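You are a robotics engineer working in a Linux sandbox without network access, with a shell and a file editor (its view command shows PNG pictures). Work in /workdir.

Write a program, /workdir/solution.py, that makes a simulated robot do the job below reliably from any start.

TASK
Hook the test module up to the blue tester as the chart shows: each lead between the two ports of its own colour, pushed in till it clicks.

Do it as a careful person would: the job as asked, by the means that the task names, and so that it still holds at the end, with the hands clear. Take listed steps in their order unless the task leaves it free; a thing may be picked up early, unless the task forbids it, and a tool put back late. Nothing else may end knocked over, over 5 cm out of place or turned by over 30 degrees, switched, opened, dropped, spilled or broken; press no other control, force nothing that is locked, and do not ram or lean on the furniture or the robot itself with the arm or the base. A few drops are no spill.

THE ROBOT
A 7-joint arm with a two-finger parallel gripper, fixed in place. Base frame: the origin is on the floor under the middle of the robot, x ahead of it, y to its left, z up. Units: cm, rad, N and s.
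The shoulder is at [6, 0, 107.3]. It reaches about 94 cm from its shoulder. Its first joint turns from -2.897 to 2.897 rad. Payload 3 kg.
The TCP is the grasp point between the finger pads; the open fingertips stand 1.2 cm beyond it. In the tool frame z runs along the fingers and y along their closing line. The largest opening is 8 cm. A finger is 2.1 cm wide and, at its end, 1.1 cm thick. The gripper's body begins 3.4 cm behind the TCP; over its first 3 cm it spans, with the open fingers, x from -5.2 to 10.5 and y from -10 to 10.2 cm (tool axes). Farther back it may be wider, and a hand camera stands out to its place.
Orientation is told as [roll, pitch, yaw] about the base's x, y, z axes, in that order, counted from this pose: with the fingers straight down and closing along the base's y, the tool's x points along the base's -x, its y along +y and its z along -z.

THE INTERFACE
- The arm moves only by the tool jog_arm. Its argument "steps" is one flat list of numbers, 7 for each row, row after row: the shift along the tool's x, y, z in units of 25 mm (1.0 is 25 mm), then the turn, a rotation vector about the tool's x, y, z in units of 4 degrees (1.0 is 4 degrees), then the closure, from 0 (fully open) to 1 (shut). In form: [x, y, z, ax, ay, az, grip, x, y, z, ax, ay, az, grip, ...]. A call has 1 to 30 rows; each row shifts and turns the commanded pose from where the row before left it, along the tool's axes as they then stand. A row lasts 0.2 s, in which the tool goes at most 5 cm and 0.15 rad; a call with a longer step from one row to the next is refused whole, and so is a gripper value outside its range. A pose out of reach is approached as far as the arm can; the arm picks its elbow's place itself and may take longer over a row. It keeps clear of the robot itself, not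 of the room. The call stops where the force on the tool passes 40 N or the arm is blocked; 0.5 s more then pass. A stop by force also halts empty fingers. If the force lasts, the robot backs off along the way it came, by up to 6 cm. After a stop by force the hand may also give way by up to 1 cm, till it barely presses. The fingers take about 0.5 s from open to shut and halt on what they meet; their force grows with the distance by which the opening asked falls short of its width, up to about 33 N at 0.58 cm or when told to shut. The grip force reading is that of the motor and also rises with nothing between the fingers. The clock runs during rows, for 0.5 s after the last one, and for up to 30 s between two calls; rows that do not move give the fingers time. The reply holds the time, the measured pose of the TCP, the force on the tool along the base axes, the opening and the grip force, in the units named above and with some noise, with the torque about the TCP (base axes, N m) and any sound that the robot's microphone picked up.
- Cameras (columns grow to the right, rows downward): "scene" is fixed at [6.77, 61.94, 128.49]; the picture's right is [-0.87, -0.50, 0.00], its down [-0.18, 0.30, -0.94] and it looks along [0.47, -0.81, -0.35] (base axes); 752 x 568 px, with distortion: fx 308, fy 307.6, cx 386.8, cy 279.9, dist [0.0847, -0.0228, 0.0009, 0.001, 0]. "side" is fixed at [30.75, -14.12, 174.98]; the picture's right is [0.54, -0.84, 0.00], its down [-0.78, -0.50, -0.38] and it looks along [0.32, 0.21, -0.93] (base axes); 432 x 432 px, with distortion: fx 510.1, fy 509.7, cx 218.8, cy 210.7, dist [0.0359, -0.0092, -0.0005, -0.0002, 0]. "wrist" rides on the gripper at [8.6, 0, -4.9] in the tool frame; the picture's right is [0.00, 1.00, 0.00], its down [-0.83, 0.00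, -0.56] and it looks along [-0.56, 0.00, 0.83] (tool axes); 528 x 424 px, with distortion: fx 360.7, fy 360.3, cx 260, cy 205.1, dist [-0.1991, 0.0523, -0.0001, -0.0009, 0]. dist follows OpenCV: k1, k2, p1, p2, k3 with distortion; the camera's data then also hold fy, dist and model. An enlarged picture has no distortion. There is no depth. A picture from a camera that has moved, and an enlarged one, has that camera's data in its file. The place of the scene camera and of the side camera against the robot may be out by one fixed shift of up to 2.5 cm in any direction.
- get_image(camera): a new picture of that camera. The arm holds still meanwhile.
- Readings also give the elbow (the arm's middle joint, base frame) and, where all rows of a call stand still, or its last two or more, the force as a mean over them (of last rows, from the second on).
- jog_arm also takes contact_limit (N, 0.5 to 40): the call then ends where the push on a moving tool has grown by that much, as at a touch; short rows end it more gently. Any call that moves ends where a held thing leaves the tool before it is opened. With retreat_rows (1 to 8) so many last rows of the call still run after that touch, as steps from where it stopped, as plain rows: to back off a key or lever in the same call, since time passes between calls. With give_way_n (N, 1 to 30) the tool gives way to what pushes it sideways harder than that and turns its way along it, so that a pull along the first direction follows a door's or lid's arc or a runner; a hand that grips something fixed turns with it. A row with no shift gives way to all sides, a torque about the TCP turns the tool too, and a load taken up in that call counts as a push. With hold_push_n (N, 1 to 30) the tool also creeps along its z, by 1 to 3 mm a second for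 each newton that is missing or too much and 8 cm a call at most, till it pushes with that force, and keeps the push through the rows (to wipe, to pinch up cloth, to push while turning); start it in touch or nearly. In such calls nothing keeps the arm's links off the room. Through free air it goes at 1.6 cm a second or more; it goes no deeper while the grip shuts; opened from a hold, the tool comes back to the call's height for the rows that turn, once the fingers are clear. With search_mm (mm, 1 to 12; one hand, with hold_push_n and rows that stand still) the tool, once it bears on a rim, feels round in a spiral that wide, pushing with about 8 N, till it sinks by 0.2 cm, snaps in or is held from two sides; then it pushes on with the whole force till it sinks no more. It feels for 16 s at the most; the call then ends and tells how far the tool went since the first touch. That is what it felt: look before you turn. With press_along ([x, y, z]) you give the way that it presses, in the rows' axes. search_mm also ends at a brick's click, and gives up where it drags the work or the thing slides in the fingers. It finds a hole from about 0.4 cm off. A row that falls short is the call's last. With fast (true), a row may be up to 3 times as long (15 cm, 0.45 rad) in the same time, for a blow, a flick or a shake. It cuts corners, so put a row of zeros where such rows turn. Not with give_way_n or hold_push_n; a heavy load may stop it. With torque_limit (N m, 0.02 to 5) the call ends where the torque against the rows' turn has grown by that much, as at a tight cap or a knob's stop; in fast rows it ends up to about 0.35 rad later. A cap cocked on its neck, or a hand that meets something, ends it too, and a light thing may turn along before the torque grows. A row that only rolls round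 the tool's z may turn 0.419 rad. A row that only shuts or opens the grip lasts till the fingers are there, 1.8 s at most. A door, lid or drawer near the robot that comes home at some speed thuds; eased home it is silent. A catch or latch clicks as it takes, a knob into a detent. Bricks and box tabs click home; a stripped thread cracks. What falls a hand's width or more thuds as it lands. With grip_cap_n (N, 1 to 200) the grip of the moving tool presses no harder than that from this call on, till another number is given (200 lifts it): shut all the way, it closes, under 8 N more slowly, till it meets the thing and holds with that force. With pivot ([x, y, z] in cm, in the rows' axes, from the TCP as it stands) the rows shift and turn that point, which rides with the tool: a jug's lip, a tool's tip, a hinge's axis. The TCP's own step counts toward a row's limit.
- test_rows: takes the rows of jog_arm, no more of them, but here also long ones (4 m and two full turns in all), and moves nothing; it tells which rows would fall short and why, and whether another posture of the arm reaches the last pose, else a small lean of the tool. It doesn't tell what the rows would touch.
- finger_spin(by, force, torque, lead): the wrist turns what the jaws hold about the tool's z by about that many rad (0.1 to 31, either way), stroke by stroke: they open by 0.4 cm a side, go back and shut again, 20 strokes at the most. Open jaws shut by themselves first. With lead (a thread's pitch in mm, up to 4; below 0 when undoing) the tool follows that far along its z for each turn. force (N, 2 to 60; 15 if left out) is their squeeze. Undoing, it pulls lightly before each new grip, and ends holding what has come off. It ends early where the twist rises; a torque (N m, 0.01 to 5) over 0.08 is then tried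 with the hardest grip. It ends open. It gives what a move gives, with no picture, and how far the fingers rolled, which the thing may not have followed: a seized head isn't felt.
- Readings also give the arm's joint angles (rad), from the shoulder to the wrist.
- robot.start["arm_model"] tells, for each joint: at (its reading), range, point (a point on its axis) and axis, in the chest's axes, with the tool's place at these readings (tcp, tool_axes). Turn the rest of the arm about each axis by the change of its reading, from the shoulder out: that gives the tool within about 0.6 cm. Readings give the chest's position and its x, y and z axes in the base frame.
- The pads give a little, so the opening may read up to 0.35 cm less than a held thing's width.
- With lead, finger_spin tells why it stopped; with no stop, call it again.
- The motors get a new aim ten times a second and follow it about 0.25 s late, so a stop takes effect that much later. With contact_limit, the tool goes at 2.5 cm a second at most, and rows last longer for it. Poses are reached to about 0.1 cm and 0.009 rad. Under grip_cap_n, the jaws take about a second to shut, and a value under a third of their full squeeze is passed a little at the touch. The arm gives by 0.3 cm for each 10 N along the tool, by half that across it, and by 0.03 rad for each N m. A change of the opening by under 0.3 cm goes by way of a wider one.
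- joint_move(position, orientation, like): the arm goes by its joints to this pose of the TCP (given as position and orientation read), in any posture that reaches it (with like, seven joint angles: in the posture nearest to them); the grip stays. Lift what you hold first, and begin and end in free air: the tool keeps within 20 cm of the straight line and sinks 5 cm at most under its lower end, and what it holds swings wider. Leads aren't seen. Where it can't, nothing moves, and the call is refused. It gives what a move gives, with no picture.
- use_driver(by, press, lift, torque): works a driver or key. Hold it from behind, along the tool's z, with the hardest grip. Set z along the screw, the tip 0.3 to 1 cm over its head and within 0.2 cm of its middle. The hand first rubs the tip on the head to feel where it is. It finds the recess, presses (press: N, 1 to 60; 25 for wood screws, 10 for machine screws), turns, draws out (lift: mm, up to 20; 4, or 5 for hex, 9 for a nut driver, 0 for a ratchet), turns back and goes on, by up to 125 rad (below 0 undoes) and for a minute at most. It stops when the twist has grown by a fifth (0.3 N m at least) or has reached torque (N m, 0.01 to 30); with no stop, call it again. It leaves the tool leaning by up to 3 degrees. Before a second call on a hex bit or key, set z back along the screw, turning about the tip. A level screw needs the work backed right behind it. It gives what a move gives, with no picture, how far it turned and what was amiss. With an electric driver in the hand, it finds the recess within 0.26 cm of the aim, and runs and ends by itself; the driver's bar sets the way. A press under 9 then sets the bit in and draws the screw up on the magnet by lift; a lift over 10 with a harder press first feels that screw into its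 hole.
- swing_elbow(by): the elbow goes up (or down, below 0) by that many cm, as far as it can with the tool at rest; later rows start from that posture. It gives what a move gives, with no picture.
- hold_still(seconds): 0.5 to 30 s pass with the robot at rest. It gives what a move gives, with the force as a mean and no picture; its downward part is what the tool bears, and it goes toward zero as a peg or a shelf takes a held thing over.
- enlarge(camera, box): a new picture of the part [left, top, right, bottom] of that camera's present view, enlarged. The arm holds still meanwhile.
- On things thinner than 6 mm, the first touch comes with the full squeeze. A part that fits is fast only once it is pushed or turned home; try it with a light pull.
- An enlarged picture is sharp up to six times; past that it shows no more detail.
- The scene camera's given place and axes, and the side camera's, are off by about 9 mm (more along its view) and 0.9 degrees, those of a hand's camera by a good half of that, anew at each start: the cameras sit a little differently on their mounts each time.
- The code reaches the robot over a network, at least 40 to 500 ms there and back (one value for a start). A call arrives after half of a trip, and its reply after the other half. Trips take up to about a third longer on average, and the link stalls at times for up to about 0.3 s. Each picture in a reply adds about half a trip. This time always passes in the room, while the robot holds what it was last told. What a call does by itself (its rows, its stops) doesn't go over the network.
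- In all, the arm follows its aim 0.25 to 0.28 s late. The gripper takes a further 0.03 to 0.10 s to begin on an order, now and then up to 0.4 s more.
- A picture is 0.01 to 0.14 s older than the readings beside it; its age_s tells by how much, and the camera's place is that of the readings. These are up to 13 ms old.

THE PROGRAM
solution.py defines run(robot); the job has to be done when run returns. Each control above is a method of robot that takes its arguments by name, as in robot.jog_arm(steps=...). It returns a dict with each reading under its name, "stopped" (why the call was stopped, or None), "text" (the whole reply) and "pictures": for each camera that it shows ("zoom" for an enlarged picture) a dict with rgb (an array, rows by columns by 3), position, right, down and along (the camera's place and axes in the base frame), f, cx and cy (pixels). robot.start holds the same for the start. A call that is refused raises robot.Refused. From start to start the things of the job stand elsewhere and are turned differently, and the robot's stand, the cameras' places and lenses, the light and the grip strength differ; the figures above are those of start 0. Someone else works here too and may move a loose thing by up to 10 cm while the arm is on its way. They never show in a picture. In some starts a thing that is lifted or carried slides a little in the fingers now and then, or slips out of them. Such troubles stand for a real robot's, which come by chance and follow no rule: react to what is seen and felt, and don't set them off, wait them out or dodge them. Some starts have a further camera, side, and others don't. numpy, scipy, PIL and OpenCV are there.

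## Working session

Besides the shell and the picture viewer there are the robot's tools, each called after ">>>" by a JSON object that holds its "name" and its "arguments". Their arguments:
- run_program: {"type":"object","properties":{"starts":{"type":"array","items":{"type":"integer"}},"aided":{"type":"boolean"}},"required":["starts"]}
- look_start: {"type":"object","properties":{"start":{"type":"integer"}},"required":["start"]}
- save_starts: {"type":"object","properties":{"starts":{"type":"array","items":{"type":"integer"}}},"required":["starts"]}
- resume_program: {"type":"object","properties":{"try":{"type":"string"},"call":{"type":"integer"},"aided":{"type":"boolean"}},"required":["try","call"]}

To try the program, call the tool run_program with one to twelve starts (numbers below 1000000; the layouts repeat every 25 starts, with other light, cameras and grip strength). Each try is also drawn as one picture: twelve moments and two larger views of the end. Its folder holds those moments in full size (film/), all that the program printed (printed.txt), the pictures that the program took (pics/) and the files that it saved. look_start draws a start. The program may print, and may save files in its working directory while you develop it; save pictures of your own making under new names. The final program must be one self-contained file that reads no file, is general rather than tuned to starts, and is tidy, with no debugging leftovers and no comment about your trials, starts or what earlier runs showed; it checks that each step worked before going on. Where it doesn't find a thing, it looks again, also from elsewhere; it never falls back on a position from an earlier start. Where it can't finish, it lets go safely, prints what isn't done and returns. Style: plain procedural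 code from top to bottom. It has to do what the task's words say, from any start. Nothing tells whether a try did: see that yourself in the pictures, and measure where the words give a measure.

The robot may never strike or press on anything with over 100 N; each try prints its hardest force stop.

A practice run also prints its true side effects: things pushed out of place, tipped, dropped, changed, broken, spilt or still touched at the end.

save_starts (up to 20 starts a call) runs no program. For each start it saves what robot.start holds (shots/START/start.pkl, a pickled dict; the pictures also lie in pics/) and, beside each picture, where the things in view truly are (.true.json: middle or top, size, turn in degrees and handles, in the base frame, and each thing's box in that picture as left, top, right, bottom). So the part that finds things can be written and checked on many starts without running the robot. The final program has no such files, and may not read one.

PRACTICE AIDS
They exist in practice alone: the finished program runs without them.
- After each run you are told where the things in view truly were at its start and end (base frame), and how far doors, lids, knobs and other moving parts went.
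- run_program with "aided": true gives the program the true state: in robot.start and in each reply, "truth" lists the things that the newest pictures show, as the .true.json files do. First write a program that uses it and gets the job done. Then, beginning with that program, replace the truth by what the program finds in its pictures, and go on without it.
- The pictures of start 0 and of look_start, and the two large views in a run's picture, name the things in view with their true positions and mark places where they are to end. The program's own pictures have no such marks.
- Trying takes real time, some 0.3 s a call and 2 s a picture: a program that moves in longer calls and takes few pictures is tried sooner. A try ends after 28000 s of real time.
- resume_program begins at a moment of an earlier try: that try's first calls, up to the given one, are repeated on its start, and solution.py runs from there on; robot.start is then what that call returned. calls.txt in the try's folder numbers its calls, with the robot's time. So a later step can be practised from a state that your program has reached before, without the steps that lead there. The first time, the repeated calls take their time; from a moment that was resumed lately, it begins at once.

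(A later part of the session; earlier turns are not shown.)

```bash
cd /workdir; cat dev/p3.py
```

```text
# ---------------------------------------------------------------- room for the hand

@functools.lru_cache(maxsize=None)
def hand_points(opening):
    """Points over the surface of the fingers, the gripper's body and the camera, in tool axes."""
    fingers = [[x, side * (opening / 2 + share * (1.6 - 0.42 * z)), z]
               for side in (-1, 1) for x in (-1.05, 0.0, 1.05) for share in (0.0, 1.0) for z in (1.2, 0.3, -0.6, -2.0)]
    body = [[x, y, z] for x, z, half in HAND_EDGES for y in np.linspace(-half, half, 2 * int(half / 1.6) + 3)]
    return np.array(fingers + body)


def clearance(points, blocks):
    """The least gap between points and blocks; a block counts as reaching down to the bench."""
    if not blocks:
        return np.inf
    middles, axes, lows, highs = (np.array(part) for part in zip(*blocks))
    local = (points[None] - middles[:, None]) @ axes
    outside = np.maximum(lows[:, None] - local, local - highs[:, None])
    outside[..., 2] = local[..., 2] - highs[:, None, 2]
    deepest = np.maximum(np.maximum(outside[..., 0], outside[..., 1]), outside[..., 2]).min()
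    if deepest <= 0:
        return float(deepest)
    outside = np.maximum(outside, 0.0)
    return float(np.sqrt(np.einsum("bpi,bpi->bp", outside, outside).min()))


def gap_to_boxes(job, place):
    return clearance(np.r_[place[:2], job.bench][None], [box_block(box) for box in job.boxes.values()])


def gap_to_edge(job, place):
    return on_map(job, job.inland, [place])[0]


def other_plugs(job, plug):
    return [other for other in job.plugs if other.port != plug.port]


def plug_blocks(plugs):
    return [block for plug in plugs if plug.seen for block in body_and_pin(plug)]


def way_is_clear(job, poses, points, margin=0.5):
    """Whether points that ride with the tool pass the boxes and seated plugs along these poses."""
    blocks = fixed_blocks(job)
    for (start, first), (end, last) in zip(poses, poses[1:]):
        turn = Rotation.from_matrix(first.T @ last).as_rotvec()
        count = int(np.linalg.norm(end - start) / 1.5 + np.linalg.norm(turn) / 0.12) + 2
        for share in np.linspace(0.0, 1.0, count):
            axes = first @ cv2.Rodrigues(turn * share)[0]
            if clearance(start + share * (end - start) + points @ axes.T, blocks) < margin:
                return False
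    return True


def in_reach(job, poses):
    return all(posture_for(job, *pose) is not None for pose in poses)


def times_failed(job, position, axes):
    """How often the hand has already come down in vain at about this pose."""
    return sum(np.linalg.norm(position - place) < 1.6 and np.trace(axes.T @ turn) > 2.96 for place, turn in job.failed)


# ---------------------------------------------------------------- planning

def nominal_hold(colour, tilt, behind):
    """Where the middle of a plug sits in the tool's axes when it was picked up from the bench."""
    depth = 1.2 * np.cos(np.radians(tilt)) + 1.05 * np.sin(np.radians(tilt)) + TIP_GAP - BODY_RADIUS[colour]
    return hand_axes(0.0, tilt).T @ [behind, 0.0, -depth]


def plan_seating(job, port, tilt, held):
    """The hand's pose with a held plug home in its port, rolled about the plug as far as room demands."""
    kind, colour = port
    box = job.boxes[kind]
    middle = seated_plug(job, kind, colour).middle
    blocks = [box_block(other) for other in job.boxes.values() if other is not box]
    blocks += [plug_block(seated_plug(job, *other)) for other in job.seated - {port}]
    seatings = []
    for lean in range(-36, 37, 3):
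        axes = hand_axes(box.heading, tilt, lean)
        position = middle - axes @ held
        points = position + hand_points(2 * BODY_RADIUS[colour] + 0.6) @ axes.T
        room = min(clearance(points, blocks), clearance(points, [box_block(box)]) + 0.4,
                   points[:, 2].min() - job.bench - 0.3)
        seatings.append(SimpleNamespace(position=position, axes=axes, lean=lean, room=room,
                                        cost=0.02 * abs(lean) + 3.0 * max(0.0, 0.6 - room)))
    return min(seatings, key=lambda seating: seating.cost)


def port_grips(kind):
    """(cost, tilt, behind) of the grips for a box; only a well tilted hand clears the tall tester."""
    return ((0.0, 30.0, 0.8),) if kind == "tester" else ((0.0, 20.0, 0.6), (0.3, 30.0, 0.8), (0.3, 10.0, 0.6))


def make_grip(part, cost, turn, tilt, behind):
    """A way to hold a plug by its "body", "boot" or "lead", `behind` its middle and with the hand at `turn` to it."""
    return SimpleNamespace(part=part, cost=cost, turn=turn, tilt=tilt, behind=behind)


def plugging_grips(job, plug):
    """Grips with which a plug can be pushed home."""
    grips = []
    for cost, tilt, behind in port_grips(plug.port[0]):
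        seating = plan_seating(job, plug.port, tilt, nominal_hold(plug.colour, tilt, behind))
        cost += seating.cost + 3.0 * (posture_for(job, seating.position, seating.axes) is None)
        grips += [make_grip("body", cost + 0.07 * abs(turn), turn, tilt, behind) for turn in (0, -8, 8, -16, 16)]
    least = min(grip.cost for grip in grips)
    for grip in grips:
        grip.cost -= least
    return [grip for grip in grips if grip.cost < 1.8]


def shifting_grips(job, plug):
    """Grips that are good enough to lay a plug down somewhere else.

    Shutting the fingers turns a plug or bends a lead, so the hand may stand well askew to keep off a box.
    """
    places = [index for index in range(3, min(len(plug.lead), 26), 2)
              if all(np.linalg.norm(plug.lead[index][0] - port) > 15.0 for port in ports_in_use(job, plug.colour))]
    grips = []
    for turn, flip, tilt in itertools.product((0, -15, 15, -30, 30, -45, 45, -60, 60), (0, 180), (4.0, 17.0, 27.0)):
        cost = 0.015 * tilt + flip / 400
        grips += [make_grip("lead", 1.6 * cost + 0.0002 * turn ** 2 + 0.9 + 0.1 * index, turn + flip, tilt,
                            BODY_LENGTH / 2 + BOOT_LENGTH + index) for index in places]
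        cost += 0.0007 * turn ** 2
        if plug.seen and abs(turn) < 50:
            grips.append(make_grip("body", cost, turn + flip, tilt, 0.0))
        if plug.seen and abs(turn) < 20:
            grips += [make_grip("body", cost + 0.25, turn + flip, tilt, behind) for behind in (0.8, -0.8)]
            grips += [make_grip("boot", cost + 1.0, turn + flip, tilt, 3.4)] * (tilt < 20)
    return grips


def lead_beyond(plug, behind):
    """The traced lead from this far behind the plug's middle on."""
    return plug.lead[max(0, round(behind - BODY_LENGTH / 2 - BOOT_LENGTH)):]


def try_grip(job, plug, grip, spare, fixed, loose):
    """The grasp that a grip gives with `spare` room between the fingers, with its cost; None if it does not fit."""
    radius = dict(body=BODY_RADIUS[plug.colour], boot=0.5, lead=0.45)[grip.part]
    skew = wrap(2 * grip.turn) / 2
    opening = round(2 * radius / np.cos(np.radians(skew)) + 2.1 * np.tan(np.radians(abs(skew))) + spare, 1)
    if grip.part == "lead":
        place, heading = lead_beyond(plug, grip.behind)[0]
        position, heading, tips = np.array(place), heading + 180.0, job.bench
        axes = hand_axes(heading + grip.turn, grip.tilt)
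        loose = loose + plug_blocks([plug])
    else:
        position, heading = plug_points(plug, [-grip.behind, 0.0, 0.0]), plug.heading
        tips = max(position[2] - BODY_RADIUS[plug.colour], job.bench) + TIP_GAP - 0.15 * (grip.part == "boot")
        axes = hand_axes(heading + grip.turn, min(grip.tilt + plug.rise * np.cos(np.radians(grip.turn)), 33.0))
    points = hand_points(opening) @ axes.T
    position[2] = tips - points[:, 2].min()
    room = min(clearance(points + position, fixed) - 0.3, clearance(points + position, loose))
    if room < 0:
        return None
    swept = position + np.array([[x, side * y, 1.2] for x in (-1.3, -0.6, 0.0, 0.6, 1.2) for side in (-1, 1)
                                 for y in np.linspace(radius, opening / 2 + 1.2, 8)]) @ axes.T
    under = position + np.array([[x, side * (opening / 2 + y), 1.2] for x in (-0.8, 0.0, 0.6, 1.1) for side in (-1, 1)
                                 for y in (-0.1, 0.3, 0.7, 1.1)]) @ axes.T
    lying = on_map(job, job.others_lying[plug.colour], swept).mean()
    hanging = on_map(job, job.others_hanging[plug.colour], swept).mean()
    cost = (grip.cost + 0.3 * (spare < 1.0) + 0.8 * max(0.0, 0.6 - room) + 2.5 * times_failed(job, position, axes)
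            + (60.0 if grip.part == "lead" or plug.covered else 8.0) * lying + 40.0 * hanging
            + 20.0 * (grip.part == "lead") * on_map(job, job.map[plug.colour], under).mean()
            + 0.2 * max(0.0, 4.0 - gap_to_edge(job, position)) * (grip.part == "lead"))
    return SimpleNamespace(cost=cost, position=position, axes=axes, opening=opening, plug=plug, grip=grip,
                           heading=heading + skew)


def plan_grasp(job, plug, grips, alone=False):
    """The cheapest of these grips that has room, or None; `alone` takes any and ignores other loose plugs."""
    fixed = fixed_blocks(job)
    loose = [] if alone else plug_blocks(other_plugs(job, plug))
    best, unreachable = None, 0
    for grip, spare in itertools.product(sorted(grips, key=lambda grip: grip.cost), (1.8, 0.9)):
        if unreachable > 60 or best and (alone or grip.cost >= best.cost):
            break
        grasp = try_grip(job, plug, grip, spare, fixed, loose)
        if grasp and (best is None or grasp.cost < best.cost):
            if in_reach(job, [(grasp.position + height * UP, grasp.axes) for height in (0.0, 9.0)]):
                best, best.grips = grasp, grips
            else:
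                unreachable += 1
    return best


def wrist_can_turn(grasp, position, axes):
    """Whether the last joint gets from the grasp to this pose the short way round."""
    return abs(wrist_angle(grasp.position, grasp.axes) - wrist_angle(position, axes)) < 175.0


def must_wait(port, other):
    """Whether a port has to be filled after another one."""
    return PORT_ORDER.index(other) < PORT_ORDER.index(port) and (other[0] == port[0] or other == PORT_ORDER[0])


def outward_of(job, port, places):
    """How far places lie to the outer side of a port."""
    box = job.boxes[port[0]]
    outward = leftward(box.heading) * np.sign((box.middle - job.centre) @ leftward(box.heading))
    return (places - port_place(box, port[1])) @ outward


def map_crowding(job, plug):
    """Map of how much it would hinder the other loose plugs to lay this one, or its lead, on each cell."""
    crowding = np.zeros(job.inland.shape, np.float32)
    for other in other_plugs(job, plug):
        first = must_wait(plug.port, other.port)
        layer = np.zeros_like(crowding)
        lead = [place for place, _ in other.lead[:22 if first else 10]]
        for places, radius, weight in ((lead, 2.0, 0.3), (other.zone, 4.6, 0.4), (other.zone, 3.2, 1.0)):
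            for column, row in map_cells(job, places).round().astype(int).tolist():
                cv2.circle(layer, (column, row), round(radius / MAP_CELL), weight, -1)
        crowding += layer * (1.0 if first else 0.5)
    return crowding


def rate_rests(job, grasp):
    """Free places for a held plug as (cost, middle, heading), the best first."""
    plug = grasp.plug
    taken = (job.others_lying[plug.colour] > 0.5) | (job.others_hanging[plug.colour] > 0.5) | (job.inland < 2.0)
    free = cv2.distanceTransform((~taken).astype(np.uint8), cv2.DIST_L2, 5) * MAP_CELL
    crowding = map_crowding(job, plug)
    straight = max(6.0, grasp.grip.behind + 2.0)
    lead = lead_beyond(plug, straight)[:18]
    root = lead[-1][0] if len(lead) > 6 else grasp.position - 16.0 * ahead(plug.lead[-1][1] + 180.0)
    span = np.linalg.norm(lead[0][0] - root) if len(lead) > 6 else 14.0
    spots = map_points(job, BODY_RADIUS[plug.colour])[::8, ::8].reshape(-1, 3)
    spots = spots[(np.linalg.norm(spots - plug.middle, axis=1) < 28.0) & (on_map(job, free, spots) > 1.2)]
    distance = np.linalg.norm(spots - plug.middle, axis=1)
    waits = any(must_wait(plug.port, other) for other in set(PORT_ORDER) - job.seated)
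    inside = np.maximum(0.0, 1.0 - outward_of(job, plug.port, spots)) * waits
    rests = []
    for heading in job.boxes[plug.port[0]].heading + np.arange(-100.0, 101.0, 20.0):
        way = ahead(heading)
        gaps = np.min([on_map(job, free, spots + x * way) for x in (-2.5, -0.7, 1.5)], axis=0)
        tails = spots - straight * way
        back = tails - root
        bend = np.abs(wrap(np.degrees(np.arctan2(back[:, 1], back[:, 0])) - heading))
        pull = np.linalg.norm(back, axis=1) - span
        inland = np.minimum(on_map(job, job.inland, spots), on_map(job, job.inland, tails - 4.0 * way) + 2.0)
        course = [spots + x * way for x in np.arange(2.0, -straight, -2.0)]
        course += [root + share * back for share in np.linspace(1.0, 0.2, 6)]
        costs = (1.0 * np.maximum(0.0, 3.6 - gaps) + 0.08 * np.abs(distance - 5.0) + 0.02 * bend + 0.3 * inside
                 + np.maximum(0.12 * pull, -0.15 * pull) + 0.3 * np.maximum(0.0, 8.0 - inland)
                 + 0.8 * np.sum([on_map(job, crowding, places) for places in course], axis=0))
        possible = gaps > 1.2
        for port in ports_in_use(job, plug.colour):
            possible &= np.linalg.norm(tails - port, axis=1) + straight < LEAD_LENGTH - 2.0
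        rests += [(costs[index], spots[index], heading) for index in np.flatnonzero(possible)]
    return sorted(rests, key=lambda rest: rest[0])


def plan_rest(job, grasp):
    """The hand's poses that lay a plug where it is easy to pick up again, or None.

    A plug that dangles from its lead is let down nose first and drawn straight.
    """
    plug, behind = grasp.plug, grasp.grip.behind
    fixed, loose = fixed_blocks(job), plug_blocks(other_plugs(job, plug))
    _, tilt, next_behind = port_grips(plug.port[0])[0]
    next_hand = hand_points(4.0) - nominal_hold(plug.colour, tilt, next_behind)
    height = np.clip(0.85 * behind, 9.0, 18.0)
    unreachable = 0
    for cost, middle, heading in rate_rests(job, grasp)[:3000]:
        next_axes = hand_axes(heading, tilt)
        next_points = middle + next_hand @ next_axes.T
        if clearance(next_points, fixed) < 1.2 or clearance(next_points * [1, 1, 0], fixed[:2]) < 2.0:
            continue
        position = np.r_[(middle - behind * ahead(heading))[:2], grasp.position[2] + 0.15]
        over = np.r_[(position + max(0.0, behind - 4.5) * ahead(heading))[:2], job.bench + height]
        axes = frame(heading - grasp.heading) @ grasp.axes
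        points = position + hand_points(3.6) @ axes.T
        if (clearance(points, fixed) < 0.6 or clearance(np.vstack([points, next_points]), loose) < 0.1
                or not wrist_can_turn(grasp, position, axes)
                or not way_is_clear(job, [(over, axes), (position, axes)], hand_points(2.0))):
            continue
        if in_reach(job, [(position, axes), (over, axes), (middle + 9.0 * UP, next_axes)]):
            return SimpleNamespace(cost=cost, position=position, over=over, axes=axes, middle=middle, heading=heading)
< truncated lines 286-497 >
...ug)[2:]))))
        points = np.vstack([points, grasp.held + corners @ grasp.plug_axes.T])
    backward = -job.aim[1] @ grasp.plug_axes[:, 0]
    if grasp.plug.covered:
        grasp.plug.covered = False
        drawn_back = job.aim[0] + 5.0 * backward + 0.4 * UP
        if way_is_clear(job, [job.aim, (drawn_back, job.aim[1])], points, 0.2):
            go(job, drawn_back, job.aim[1], step=1.0, contact_limit=4.0)
    for higher, slack in itertools.product((0.0, 2.0, 5.0, 8.0), (1.5, 0.0)):
        poses = [(np.r_[(job.aim[0] + slack * backward)[:2], job.bench + 9.0 + higher], job.aim[1]), (over + higher * UP, axes)]
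        if detour is not None:
            poses.insert(1, (detour + 0.5 * higher * UP, axes))
        if way_is_clear(job, poses, points) and way_is_clear(job, [job.aim, poses[0]], points, 0.1):
            break
    arrived = follow(job, poses, step=2.0, contact_limit=4.0)
    if not arrived and (detour is not None or not job.reply["stopped"]) and job.tcp[2] > poses[0][0][2] - 1.0:
        print('  carry again', job.tcp.round(), str(job.reply["stopped"])[:60])  # DBG
        take_reading(job, job.robot.swing_elbow(by=25.0))
        arrived = follow(job, poses[-1:], step=2.0, contact_limit=4.0)
    print(f'  carry h{higher} {detour is not None} {arrived} {str(job.reply["stopped"])[:60]} {job.reply["opening"]} F{job.reply["wrist_force"]}')  # DBG
    return arrived and is_holding(job, grasp)


def lay_down(job, grasp, rest=None):
    """Lay a held plug on the bench, at a planned place or else where it was picked up."""
    origin = SimpleNamespace(position=grasp.position + 0.15 * UP, over=grasp.position + 7.0 * UP, axes=grasp.axes)
    low = origin.position[2]
    for place in filter(None, (rest, origin)):
        if is_holding(job, grasp) and carry(job, grasp, place.over, place.axes):
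            follow(job, [(place.over, place.axes), (place.position, place.axes)], step=0.5, contact_limit=4.0)
            break
    else:
        if job.reply["opening"] > 0.06:
            go(job, np.r_[job.aim[0][:2], low], job.aim[1], step=0.5, contact_limit=4.0)
    let_go(job, job.reply["opening"] + 1.6)


def shift(job, grasp):
    """Move a plug to a place where it can be gripped well."""
    grasp = pick_up(job, grasp)
    if grasp:
        rest = plan_rest(job, grasp)
        note(job, 'rest', rest)  # DBG
        lay_down(job, grasp, rest)


def rake(job, stroke):
    """Draw a lead away from a box with the shut fingers."""
    start, axes = stroke.poses[0]
    job.failed.append((start, axes))
    if not hover(job, start, axes, 0.0) or not go(job, start + 13.0 * UP, axes):
        return
    trim(job, start + 13.0 * UP, axes)
    go(job, job.aim[0] - 13.0 * UP, job.aim[1], step=0.5, contact_limit=5.0)
    print('  rake down', ((job.tcp - start)@frame(job.heading)).round(2), bool(job.reply['stopped']), round(np.degrees(np.arcsin(-axes[2,0]))), (stroke.poses[-1][0]-start).round(0))  # DBG
    if job.tcp[2] < start[2] + 0.7:
        follow(job, stroke.poses[1:], step=0.5, contact_limit=6.0)
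        print('  rake end', ((job.tcp - stroke.poses[-1][0])@frame(job.heading)).round(2), bool(job.reply['stopped']), job.reply['wrist_force'])  # DBG
    go(job, job.aim[0] - 0.4 * stroke.way * (np.linalg.norm(job.tcp - start) > 2.0) + 1.5 * UP, job.aim[1])


def push_home(job, box, home, pin):
    """Push the held plug in, little by little, until it clicks; returns whether it did."""
    way = ahead(box.heading)

    def short():
        return (home - job.tcp) @ way

    job.snaps = 0
    go(job, job.aim[0] + (short() - 0.5) * way, job.aim[1], step=0.3, contact_limit=8.0)
    print(f'  push {bool(job.reply["stopped"])} {short():.2f}:{-np.dot(job.reply["wrist_force"], way):.0f}', end='')  # DBG
    while not job.snaps and -1.2 < short() < pin and -np.dot(job.reply["wrist_force"], way) < 20.0:
        if not go(job, job.aim[0] + 0.15 * way, job.aim[1]):
            break
        print(f' {short():.2f}:{-np.dot(job.reply["wrist_force"], way):.0f}', end='')  # DBG
    if not job.snaps:
        send_rows(job, [[0, 0, 0, 0, 0, 0, job.grip]] * 4, hold_push_n=18.0, search_mm=4.0,
                  press_along=(job.axes.T @ way).tolist())
        job.aim = (job.tcp, job.axes)
        print(f'  search {((job.tcp-home)@frame(box.heading)).round(2)} op {job.reply["opening"]}', end='')  # DBG
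    print(' snaps', job.snaps)  # DBG
    return job.snaps > 0


def leave_port(job, box, colour):
    away = -job.axes[:, 2] + (job.axes[:, 2] @ ahead(box.heading) - 0.1) * ahead(box.heading)
    let_go(job, 2 * BODY_RADIUS[colour] + 1.0, away / np.linalg.norm(away))


def plug_in(job, grasp):
    """Pick a plug up and push it into its port; if that fails, lay it down again."""
    grasp = pick_up(job, grasp)
    if grasp is None:
        return
    plug, box = grasp.plug, job.boxes[grasp.plug.port[0]]
    pin = PIN_LENGTH[plug.colour]
    seating = plan_seating(job, plug.port, grasp.tilt, grasp.held)
    if seating.lean or seating.room < .6: print(f'  seating lean {seating.lean} room {seating.room:.2f}')  # DBG
    ready = seating.position - (pin + 0.9) * ahead(box.heading)
    over = np.r_[ready[:2], job.bench + 9.0]
    if (carry(job, grasp, over, seating.axes, plan_detour(job, plug, ready, seating.axes))
            and go(job, ready, seating.axes, step=0.5, contact_limit=6.0)):
        trim(job, ready, seating.axes, 0.05)
        photograph(job)  # DBG
        note(job, 'held', (plug.colour, plug.port[0], grasp.held, grasp.tilt, job.tcp, job.axes))  # DBG
        if is_holding(job, grasp) and push_home(job, box, seating.position, pin):
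            job.seated.add(plug.port)
            leave_port(job, box, plug.colour)
            return
        go(job, ready, seating.axes, step=0.5)
    print('  failed at', ((job.tcp-ready)@frame(box.heading)).round(2), str(job.reply['stopped'])[:80], job.reply['opening'])  # DBG
    lay_down(job, grasp)


def push_again(job, kind, plug):
    """Grip a plug that stands out of its port and push it home."""
    box = job.boxes[kind]
    seating = min((plan_seating(job, (kind, plug.colour), tilt, nominal_hold(plug.colour, tilt, behind))
                   for _, tilt, behind in port_grips(kind)), key=lambda seating: seating.cost)
    position = seating.position + plug.middle - seated_plug(job, kind, plug.colour).middle
    above = position + 3.0 * hand_axes(box.heading, 0.0, seating.lean) @ [0.0, 0.0, -1.0]
    rise_clear(job)
    if hover(job, above - 4.0 * UP, seating.axes, 2 * BODY_RADIUS[plug.colour] + 1.4):
        if go(job, above + 8.0 * UP, seating.axes) and follow(
                job, [(above, seating.axes), (position, seating.axes)], step=0.5, contact_limit=5.0):
            trim(job, position, seating.axes)
            set_opening(job, 0.0)
            push_home(job, box, seating.position, np.inf)
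        leave_port(job, box, plug.colour)


# ---------------------------------------------------------------- the job

def assign_boxes(job):
    """Send the end of a lead that lies more to the left to the box on the left."""
    left = leftward(job.heading)
    kinds = sorted(job.boxes, key=lambda kind: -job.boxes[kind].middle @ left)
    for colour in COLOURS:
        ends = sorted((plug for plug in job.plugs if plug.colour == colour), key=lambda plug: -plug.middle @ left)
        free = [kind for kind in kinds if (kind, colour) not in job.seated]
        if len(ends) < len(free) and ends and (plug_points(ends[0], [12.0, 0.0, 0.0]) - job.centre) @ left < 0:
            free.reverse()
        for plug, kind in zip(ends, free):
            plug.port = (kind, colour)


def size_up_plugs(job):
    """Note for each loose plug its lead, whether the boxes leave room to grip it, and the places that this needs."""
    for plug in job.plugs:
        plug.lead = trace_lead(job, plug)
        plug.ready = plug.seen and plan_grasp(job, plug, plugging_grips(job, plug), alone=True) is not None
        plug.zone = [*plug_points(plug, [[x, 0.0, 0.0] for x in (1.7, 0.0, -1.7)]), plug.lead[0][0]]
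        if not plug.ready:
            plug.zone += [place for place, _ in plug.lead[1:7]]
            plug.zone += [place - max(0.0, GRIP_GAP - gap_to_boxes(job, place)) * ahead(job.heading) for place in plug.zone]


def survey(job):
    """Photograph the bench until every loose plug is found; stand-ins take the place of those that are not."""
    rise_clear(job)
    views = []
    for opening, stations in ((8.0, ((10, 21, 0, -12, 44), (10, -21, 0, -12, 44))),
                              (0.0, ((5, 0, 0, -12, 40),)),
                              (0.0, ((5, 38, 0, -15, 42), (5, -38, 0, -15, 42))),
                              (8.0, ((14, 16, 50, -10, 34), (14, -16, -50, -10, 34)))):
        if abs(job.reply["opening"] - opening) > 0.5:
            set_opening(job, opening)
        stations = sorted(stations, key=lambda station: -station[1] * ((job.tcp - job.centre) @ leftward(job.heading)))
        for back, left, turn, tilt, distance in stations:
            target = job.centre - back * ahead(job.heading) + left * leftward(job.heading)
            view = look_at(job, target, job.heading + turn, tilt, distance, travel)
            if view:
                views.append(view)
                for port in job.seated: port_is_empty(job, view, port) and print('  EMPTY', port)  # DBG
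                job.seated = {port for port in job.seated if not port_is_empty(job, view, port)}
        if views and read_bench(job, views):
            break
    if not views:
        raise GiveUp("the bench could not be looked at")
    for colour in COLOURS:
        if sum(plug.colour == colour for plug in job.plugs) + len(ports_in_use(job, colour)) < 2:
            job.plugs += filter(None, [guess_plug(job, colour)])
    assign_boxes(job)
    size_up_plugs(job)


def check_ports(job):
    """Look at each row of ports and note which hold a plug; returns the plugs that are not home."""
    standing_out = []
    for kind, box in job.boxes.items():
        rise_clear(job)
        unseen, looks = list(COLOURS), 0
        for left, tilt, distance in ((0, -27, 28), (0, -14, 27), (7, -5, 26), (-7, -5, 26), (0, 8, 26)):
            target = box.middle + left * leftward(box.heading) - 1.5 * ahead(box.heading)
            view = look_at(job, target, box.heading, tilt, distance, travel) if unseen else None
            if view is None:
                continue
            looks += 1
            for colour in list(unseen):
                home = seated_plug(job, kind, colour)
                plug = fit_plug(job, [view], home, (1.0, 0.1, 0.1, 1.0, 1.0))
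                out = (home.middle - plug.middle) @ ahead(box.heading)
                print(f'  check {kind[0]}-{colour} q{plug.quality:.2f} out {out:.2f}', end='')  # DBG
                if port_is_empty(job, view, (kind, colour)):
                    unseen.remove(colour)
                    job.seated.discard((kind, colour))
                elif plug.quality > 0.4:
                    unseen.remove(colour)
                    if out > 0.3:
                        standing_out.append((kind, plug))
        print()  # DBG
        if not looks:
            raise GiveUp(f"the ports of the {kind} could not be looked at")
    return standing_out


def drag_risk(job, plug, other):
    """From 0 to 1, how likely it is that lifting a plug drags another one, whose lead lies across its own."""
    own = np.array([plug.middle] + [place for place, _ in plug.lead[:24]])
    along = np.arange(0.0, len(own) - 1, 0.2)
    own = np.stack([np.interp(along, range(len(own)), part) for part in own.T], axis=1)
    under = (on_map(job, job.map[other.colour], own) > 0.6) & (on_map(job, job.map[plug.colour], own) < 0.4)
    line = np.array(other.zone[:3] + [place for place, _ in other.lead[:22]])
    gaps = np.linalg.norm((own[:, None] - line)[..., :2], axis=2)
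    risks = (1.0 - along / 26.0) * (1.0 - gaps.argmin(1) / 25.0) * under * (gaps.min(1) < 1.2)
    return float(risks.max(initial=0.0)) * (other.colour != plug.colour)


def hinders(job, other, plug):
    """Whether another loose plug, or its lead, lies where the fingers have to work on this one."""
    line = np.array(other.zone[:3] + [place for place, _ in other.lead[:22]])
    gaps = np.linalg.norm((line[:, None] - plug.zone)[..., :2], axis=2).min(1)
    return gaps[:3].min() < 4.4 or gaps.min() < 3.4 or drag_risk(job, plug, other) > 0.15


def would_be_shut_in(job, other, port):
    """Whether a lead in this port would hang over a loose plug, or bar the way to one that is hard to grip."""
    distance = np.linalg.norm(other.middle - port_place(job.boxes[port[0]], port[1]))
    below = -9.0 < outward_of(job, port, other.middle) < 4.0 and distance < 20.0
    return below or not other.ready and distance < 17.0


def next_move(job):
    """The most pressing thing to do next, as (action, plan), or None; a lower rank goes first.

    A plug goes into its port when its turn has come. If that is awkward, it or a plug in its way is moved first.
    """
    planners = {plug_in: plan_plugging, shift: plan_shift, rake: plan_rake}
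    options = []
    for plug in job.plugs:
        earlier = [port for port in PORT_ORDER[:PORT_ORDER.index(plug.port)] if port not in job.seated]
        rank = sum(10.0 if must_wait(plug.port, port) else 0.8 for port in earlier)
        others = other_plugs(job, plug)
        shut_in = [other for other in others if would_be_shut_in(job, other, plug.port)]
        if plug.ready:
            risk = sum(drag_risk(job, plug, other) for other in others)
            options.append((rank + 6.0 * bool(shut_in) + 6.0 * risk, plug_in, plug))
        in_the_way = shut_in + [other for other in others if hinders(job, other, plug)]
        movers = [(2.0 * plug.ready, plug)] + [(1.5, other) for other in in_the_way]
        movers += [(3.0, second) for other in in_the_way for second in others
                   if second is not other and hinders(job, second, other)]
        for delay, mover in movers:
            options += [(rank + delay, shift, mover), (rank + delay + 0.5 + 2.5 * mover.ready, rake, mover)]
        if gap_to_edge(job, plug.middle) < 2.0:
            options.append((-2.0, shift, plug))
    best, best_rank, planned = None, np.inf, set()
    options = [(rank + 2.0 * job.tries[action, plug.port], action, plug) for rank, action, plug in options]
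    for rank, action, plug in sorted(options, key=lambda option: option[0]):
        if rank < best_rank and (action, plug.port) not in planned:
            planned.add((action, plug.port))
            plan = planners[action](job, plug)
            print(f'   opt {action.__name__[:2]} {plug.port[0][0]}-{plug.colour} {rank:.1f}+{plan.cost if plan else np.inf:.1f}', end='')  # DBG
            if plan and rank + plan.cost < best_rank:
                best, best_rank = (action, plan), rank + plan.cost
    print()  # DBG
    return best
```

```bash
cd /workdir; cat dev/p9.py dev/dbg.py dev/util.py dev/maps.py
```

```text
def new_job(robot):
    job = SimpleNamespace(robot=robot, grip=0.0, snaps=0, bench=0.0, mount=np.zeros(6), boxes={}, seated=set(),
                          plugs=[], tries=collections.Counter(), failed=[])
    take_reading(job, robot.start)
    job.aim = (job.tcp, job.axes)
    picture = robot.start["pictures"]["wrist"]
    job.camera_place = job.axes.T @ (picture["position"] - job.tcp)
    job.camera_along = job.axes.T @ picture["along"]
    return job


def connect_leads(job):
    """Look, make the most pressing move and look again, until every plug is seen to be home."""
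    for _ in range(MOST_MOVES):
        if len(job.seated) == len(PORT_ORDER):
            standing_out = check_ports(job)
            if not standing_out and len(job.seated) == len(PORT_ORDER):
                return
            for kind, plug in standing_out:
                push_again(job, kind, plug)
            continue
        survey(job)
        dump(job, _)  # DBG
        move = next_move(job)
        if move is None:
            raise GiveUp("no loose plug can be found and reached")
        action, plan = move
        print(_, action.__name__, *plan.plug.port, 't', job.reply['time'], sum(p.seen for p in job.plugs), '/', 8 - len(job.seated))  # DBG
        job.tries[action, plan.plug.port] += 1
        action(job, plan)
    raise GiveUp("too many attempts")


def clear_off(job):
    """Set down whatever is still in the fingers and lift the hand away."""
    job.aim = (job.tcp, job.axes)
    if job.grip == 1.0 and job.reply["opening"] > 0.06:
        go(job, np.r_[job.tcp[:2], job.bench + 2.2], job.axes, step=0.5, contact_limit=4.0)
        let_go(job, 3.5)
    rise_clear(job, 24.0)


def run(robot):
    job = new_job(robot)
    quiet()  # DBG
    try:
        search_boxes(job)
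        measure_boxes(job)
        connect_leads(job)
        loud('All done', job.reply['time'], sum(job.tries.values()))  # DBG
        print("All four leads are plugged in.")
    except (GiveUp, robot.Refused) as reason:
        missing = [f"{colour} in the {kind}" for kind, colour in PORT_ORDER if (kind, colour) not in job.seated]
        loud('NOT done', reason, missing)  # DBG
        print(f"Not done ({reason}). Not plugged in: {', '.join(missing) or 'none, but not all checked'}.")
    clear_off(job)


import builtins, pickle
_log = []
def print(*a, **k):
    if _log:
        builtins.print(*a, **k, file=_log[0], flush=True)
    else:
        builtins.print(*a, **k)
def quiet():
    _log.append(open('log.txt', 'w'))
def loud(*a):
    builtins.print(*a)
_notes = []
def note(job, name, value):
    _notes.append((name, job.reply['time'], value)); pickle.dump(_notes, open('notes.pkl', 'wb'))
def drawmap(job):
    m=job.map; im=np.zeros(m['red'].shape+(3,))
    for k,c in dict(bench=(90,130,90),red=(0,0,255),yellow=(0,230,230),blue=(255,100,0)).items(): im+=m[k][...,None]*np.array(c)
    im+=((m['seen']==0)*70)[...,None]; im+=np.max(list(job.others_hanging.values()),axis=0)[...,None]*np.array([90,0,90]); im=np.clip(im,0,255).astype(np.uint8)
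    for c,ax,lo,hi in fixed_blocks(job)+[plug_block(p) for p in job.plugs]:
        a=map_cells(job,c+np.array([[lo[0],lo[1],0],[hi[0],lo[1],0],[hi[0],hi[1],0],[lo[0],hi[1],0]])@ax.T); cv2.polylines(im,[a.round().astype(np.int32)],True,(255,255,255),1)
    return im[::-1,::-1][30:400,60:820].copy()
def dump(job, step):
    cv2.imwrite(f'map{step:02d}.png',drawmap(job))
    h=lambda m:{k:(v*255).astype(np.uint8) if k!='seen' else v.astype(np.float16) for k,v in m.items()}
    import gzip
    pickle.dump(dict(mount=job.mount,boxes=job.boxes,seated=job.seated,plugs=job.plugs,failed=job.failed,tries={(k[0].__name__,)+k[1:]:v for k,v in job.tries.items()},map=h(job.map),hang=h(job.others_hanging),inland=job.inland.astype(np.float16)),gzip.open(f'state{step:02d}.pkl.gz','wb',1))
import json,pickle,glob,cv2,numpy as np
def load(f):
    p=json.load(open(f[:-4]+'.json')); p={k:(np.array(v) if isinstance(v,list) else v) for k,v in p.items()}
    p['rgb']=cv2.imread(f)[:,:,::-1].copy(); return p
def start(i): return pickle.load(open(f'/workdir/shots/{i}/start.pkl','rb'))
def loadview(S,job,f,opening=8.0):
    p=load(f); v=S.develop(p)
    A=np.stack([[0,1,0],[-.827,0,-.562],[-.562,0,.827]],1); v.tool=v.axes@A.T; v.tcp=v.place-v.tool@np.array([8.6,0,-4.9]); v.opening=opening; v.file=f
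    return v
def truth(i):
    th={}
    for f in glob.glob(f'/workdir/shots/{i%25}/pics/*true.json'):
        for t in json.load(open(f))['things']: th[(t['name'],tuple(t['centre']))]=t
    return list(th.values())
def drawmap(S,job,extra=()):
    m=job.map; im=np.zeros(m['red'].shape+(3,))
    for k,c in dict(bench=(90,130,90),red=(0,0,255),yellow=(0,230,230),blue=(255,100,0)).items(): im+=m[k][...,None]*np.array(c)
    im+=((m['seen']==0)*70)[...,None]; im+=m['black'][...,None]*np.array([120,0,120]); im=np.clip(im,0,255).astype(np.uint8)
    for p in job.plugs:
        a=S.map_cells(job,S.plug_points(p,[[-1.7,-1,0],[1.7,-1,0],[3,0,0],[1.7,1,0],[-1.7,1,0]])); cv2.polylines(im,[a.round().astype(np.int32)],True,(255,255,255),1)
        for q,h in S.trace_lead(job,p,25): cv2.circle(im,tuple(S.map_cells(job,q).round().astype(int)),1,(255,255,255),-1)
    return im[::-1,::-1].copy()
def load_state(S,d,step):
    import gzip,collections,types
    i=int(d.rstrip('/').split('start')[1]); job=S.new_job(types.SimpleNamespace(start=start(i%25)))
    st=pickle.load(gzip.open(f'{d}/state{step:02d}.pkl.gz')); job.mount=st['mount']; job.boxes=st['boxes']; job.seated=st['seated']; job.plugs=st['plugs']; S.set_station(job)
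    f=lambda m:{k:(v/255 if k!='seen' else v).astype(np.float32) for k,v in m.items()}
    job.map=f(st['map']); job.others_hanging=f(st['hang']); job.inland=st['inland'].astype(np.float32)
    job.others_lying={c:np.max([job.map[o] for o in S.COLOURS if o!=c],axis=0) for c in S.COLOURS}
    job.tries=collections.Counter({(getattr(S,k[0],None),)+k[1:]:v for k,v in st['tries'].items()})
    job.failed=st.get('failed',[])
    for q in job.plugs: q.seen=getattr(q,'seen',True)
    S.assign_boxes(job); S.size_up_plugs(job)
    return job
import cv2,numpy as np,glob,sys
d=sys.argv[1]; sel=[int(a) for a in sys.argv[2:]]
fs=sorted(glob.glob(d+'/map*.png')); ims=[]
for f in fs:
    i=int(f[-6:-4])
    if sel and i not in sel: continue
    im=cv2.imread(f); 
    if len(sel)==0 or len(sel)>6: im=cv2.resize(im,None,fx=.66,fy=.66,interpolation=cv2.INTER_AREA)
    cv2.putText(im,str(i),(5,25),0,.8,(255,255,255),2); ims.append(im)
c=3 if ims[0].shape[1]<600 else 2
while len(ims)%c: ims.append(ims[0]*0)
cv2.imwrite('/tmp/m.png',np.vstack([np.hstack(ims[j:j+c]) for j in range(0,len(ims),c)]))
```

```bash
cd /workdir; sed -n 325,435p dev/p1.py; sed -n 1,55p dev/p2.py
```

```text
    for trio in itertools.product(*[[disc for disc in discs if disc[0] == colour] for colour in colours]):
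        place, lines = sight_lines(view, mount, [disc[1] for disc in trio])
        if lines[:, 2].max() > -0.1:
            continue
        unit_drop = lines / -lines[:, 2:]
        slope, middle = np.polyfit(offsets, unit_drop, 1)
        drop = 1 / np.linalg.norm(slope)
        misfit = drop * np.abs(unit_drop - middle - np.outer(offsets, slope)).max()
        radii = np.array([disc[2] for disc in trio]) * drop / -lines[:, 2] / view.lens[0, 0] / 2
        heading = heading_of(slope) - 90.0
        if misfit < best_misfit and abs(radii.mean() / DISC_RADIUS - 1) < 0.15 and middle @ ahead(heading) > 0:
            best = SimpleNamespace(kind=kind, middle=place + drop * middle, heading=heading)
            best_misfit = misfit
    return best


def disc_middle(view, mount, box, colour):
    """Where the middle of the area of a port's ring should lie in the picture."""
    turn = np.linspace(0, 2 * np.pi, 12, endpoint=False)[:, None]
    rim = port_place(box, colour) + DISC_RADIUS * (np.cos(turn) * leftward(box.heading) + np.sin(turn) * UP)
    pixels = project(view, mount, rim)
    following = np.roll(pixels, 1, axis=0)
    areas = pixels[:, 0] * following[:, 1] - pixels[:, 1] * following[:, 0]
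    return areas @ (pixels + following) / (3 * areas.sum())


def match_discs(job, view, reach):
    """Pair the rings in a picture with the ports that lie within `reach` of them."""
    matches = []
    for colour, middle, size in find_discs(view):
        for box in job.boxes.values():
            if np.linalg.norm(disc_middle(view, job.mount, box, colour) - middle) < size * reach / (2 * DISC_RADIUS):
                matches.append((view, box.kind, colour, middle))
    return matches


def adjust(job, matches):
    """Fit the camera's mount and the boxes to the rings seen; returns the error left, in pixels."""
    kinds = list(job.boxes)

    def unpack(values):
        return {kind: SimpleNamespace(kind=kind, middle=part[:3], heading=part[3])
                for kind, part in zip(kinds, values[6:].reshape(-1, 4))}

    def errors(values):
        boxes = unpack(values)
        pixels = [disc_middle(view, values[:6], boxes[kind], colour) - middle for view, kind, colour, middle in matches]
        return np.r_[np.ravel(pixels), 0.3 * values[:3], 15.0 * values[3:6], 0.01 * (values[6:] - first[6:])]

    first = np.concatenate([job.mount] + [np.r_[box.middle, box.heading] for box in job.boxes.values()])
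    fit = least_squares(errors, first, loss="soft_l1", f_scale=0.4, x_scale="jac")
    job.mount, job.boxes = fit.x[:6], unpack(fit.x)
    return float(np.median(np.linalg.norm(fit.fun[:2 * len(matches)].reshape(-1, 2), axis=1)))


def search_boxes(job):
    """Look round from above until both boxes have been seen."""
    bearing = bearing_of(job.tcp)
    shoulder = np.array([6.0, 0.0, job.tcp[2]])
    for radius, rise, tilt in ((38.0, 0.0, 8.0), (46.0, -3.0, 16.0), (32.0, 8.0, 4.0)):
        for swing in (0, 25, -25, 50, -50, 80, -80):
            heading = bearing + swing
            if job.boxes and swing:
                known = next(iter(job.boxes.values()))
                other = known.middle + leftward(known.heading) * (30.0 if known.kind == "tester" else -30.0)
                heading = bearing_of(other) + 0.2 * swing
            if not travel(job, shoulder + radius * ahead(heading) + rise * UP, hand_axes(heading, tilt)):
                continue
            view = photograph(job)
            for kind in BOX_KINDS:
                box = job.boxes.get(kind) or find_box(view, job.mount, kind)
                if box:
                    job.boxes[kind] = box
            if len(job.boxes) == 2:
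                return
    raise GiveUp("the module and the tester were not both found")


def set_station(job):
    """The bench's height, and the place and heading of the two boxes taken together."""
    job.centre = np.mean([box.middle for box in job.boxes.values()], axis=0) - PORT_HEIGHT * UP
    job.heading = heading_of(sum(ahead(box.heading) for box in job.boxes.values()))
    job.bench = job.centre[2]


def measure_boxes(job):
    """Photograph both rows of ports from several sides to fix them and the camera's mount."""
    matches = []
    rounds = (((0, 5, 36.0), (35, 18, 27.0), (-35, 18, 27.0), (0, 28, 22.0)),
              ((20, 0, 32.0), (-20, 25, 25.0)))
    for stations in rounds:
        for kind in BOX_KINDS:
            for swing, tilt, distance in stations:
                box = job.boxes[kind]
                view = look_at(job, box.middle + 2.0 * UP, box.heading + swing, tilt, distance,
                               travel if tilt < 10 else go)
                if view is None:
                    continue
                if not any(match[1] == kind for match in matches):
                    job.boxes[kind] = find_box(view, job.mount, kind) or box
                matches += match_discs(job, view, 3.0)
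                error = adjust(job, matches) if matches else np.inf
            go(job, job.tcp + 10.0 * UP, job.axes)
        counts = [sum(match[1] == kind for match in matches) for kind in BOX_KINDS]
        print('DBG calib', counts, round(error, 3), [(b.middle.round(2), round(b.heading, 2)) for b in job.boxes.values()])  # DBG
        if min(counts) >= 7 and error < 0.6:
            set_station(job)
            return
    raise GiveUp("the ports could not be measured")


# ---------------------------------------------------------------- finding the plugs

def sample(image, pixels):
    """Values of an image at fractional (column, row) places; 0 outside it."""
    return ndimage.map_coordinates(image, [pixels[..., 1], pixels[..., 0]], order=1, mode="constant")


def make_plug(colour, middle, heading, rise=0.0, in_port=False):
    return SimpleNamespace(colour=colour, middle=np.array(middle, float), heading=heading, rise=rise,
                           in_port=in_port, seen=True, covered=False)


def plug_points(plug, points):
    return plug.middle + np.array(points, float) @ frame(plug.heading, plug.rise).T


def seated_plug(job, kind, colour):
    box = job.boxes[kind]
    return make_plug(colour, port_place(box, colour) - BODY_LENGTH / 2 * ahead(box.heading), box.heading, in_port=True)


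def ports_in_use(job, colour):
    return [port_place(box, colour) for box in job.boxes.values() if (box.kind, colour) in job.seated]


def plug_block(plug):
    """A plug with its pin and boot as a block: (middle, axes, low corner, high corner)."""
    radius = BODY_RADIUS[plug.colour]
    tail = BOOT_LENGTH + 0.7 * plug.in_port
    return (plug.middle, frame(plug.heading), np.array([-BODY_LENGTH / 2 - tail, -radius, -radius]),
            np.array([BODY_LENGTH / 2 + PIN_LENGTH[plug.colour], radius, radius]))


def body_and_pin(plug):
    """A loose plug as two blocks; its boot gives way and is left out."""
    middle, axes, low, high = plug_block(plug)
    return [(middle, axes, low + [0.8, 0.0, 0.0], np.r_[BODY_LENGTH / 2, high[1:]]),
            (middle, axes, np.array([0.0, -0.45, -0.3]), np.array([high[0], 0.45, 0.3]))]


def box_block(box):
    size = BOX_KINDS[box.kind]
    return (box.middle, frame(box.heading), np.array([0.0, -size["width"] / 2, -PORT_HEIGHT]),
            np.array([size["depth"], size["width"] / 2, size["height"] - PORT_HEIGHT]))


def fixed_blocks(job):
    """The boxes and the plugs that sit in them."""
    return [box_block(box) for box in job.boxes.values()] + [plug_block(seated_plug(job, *port)) for port in job.seated]


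def body_corners(colour):
    turn = np.radians(np.arange(22.5, 360, 45))
    radius = BODY_RADIUS[colour] / np.cos(np.radians(22.5))
    half = BODY_LENGTH / 2
```

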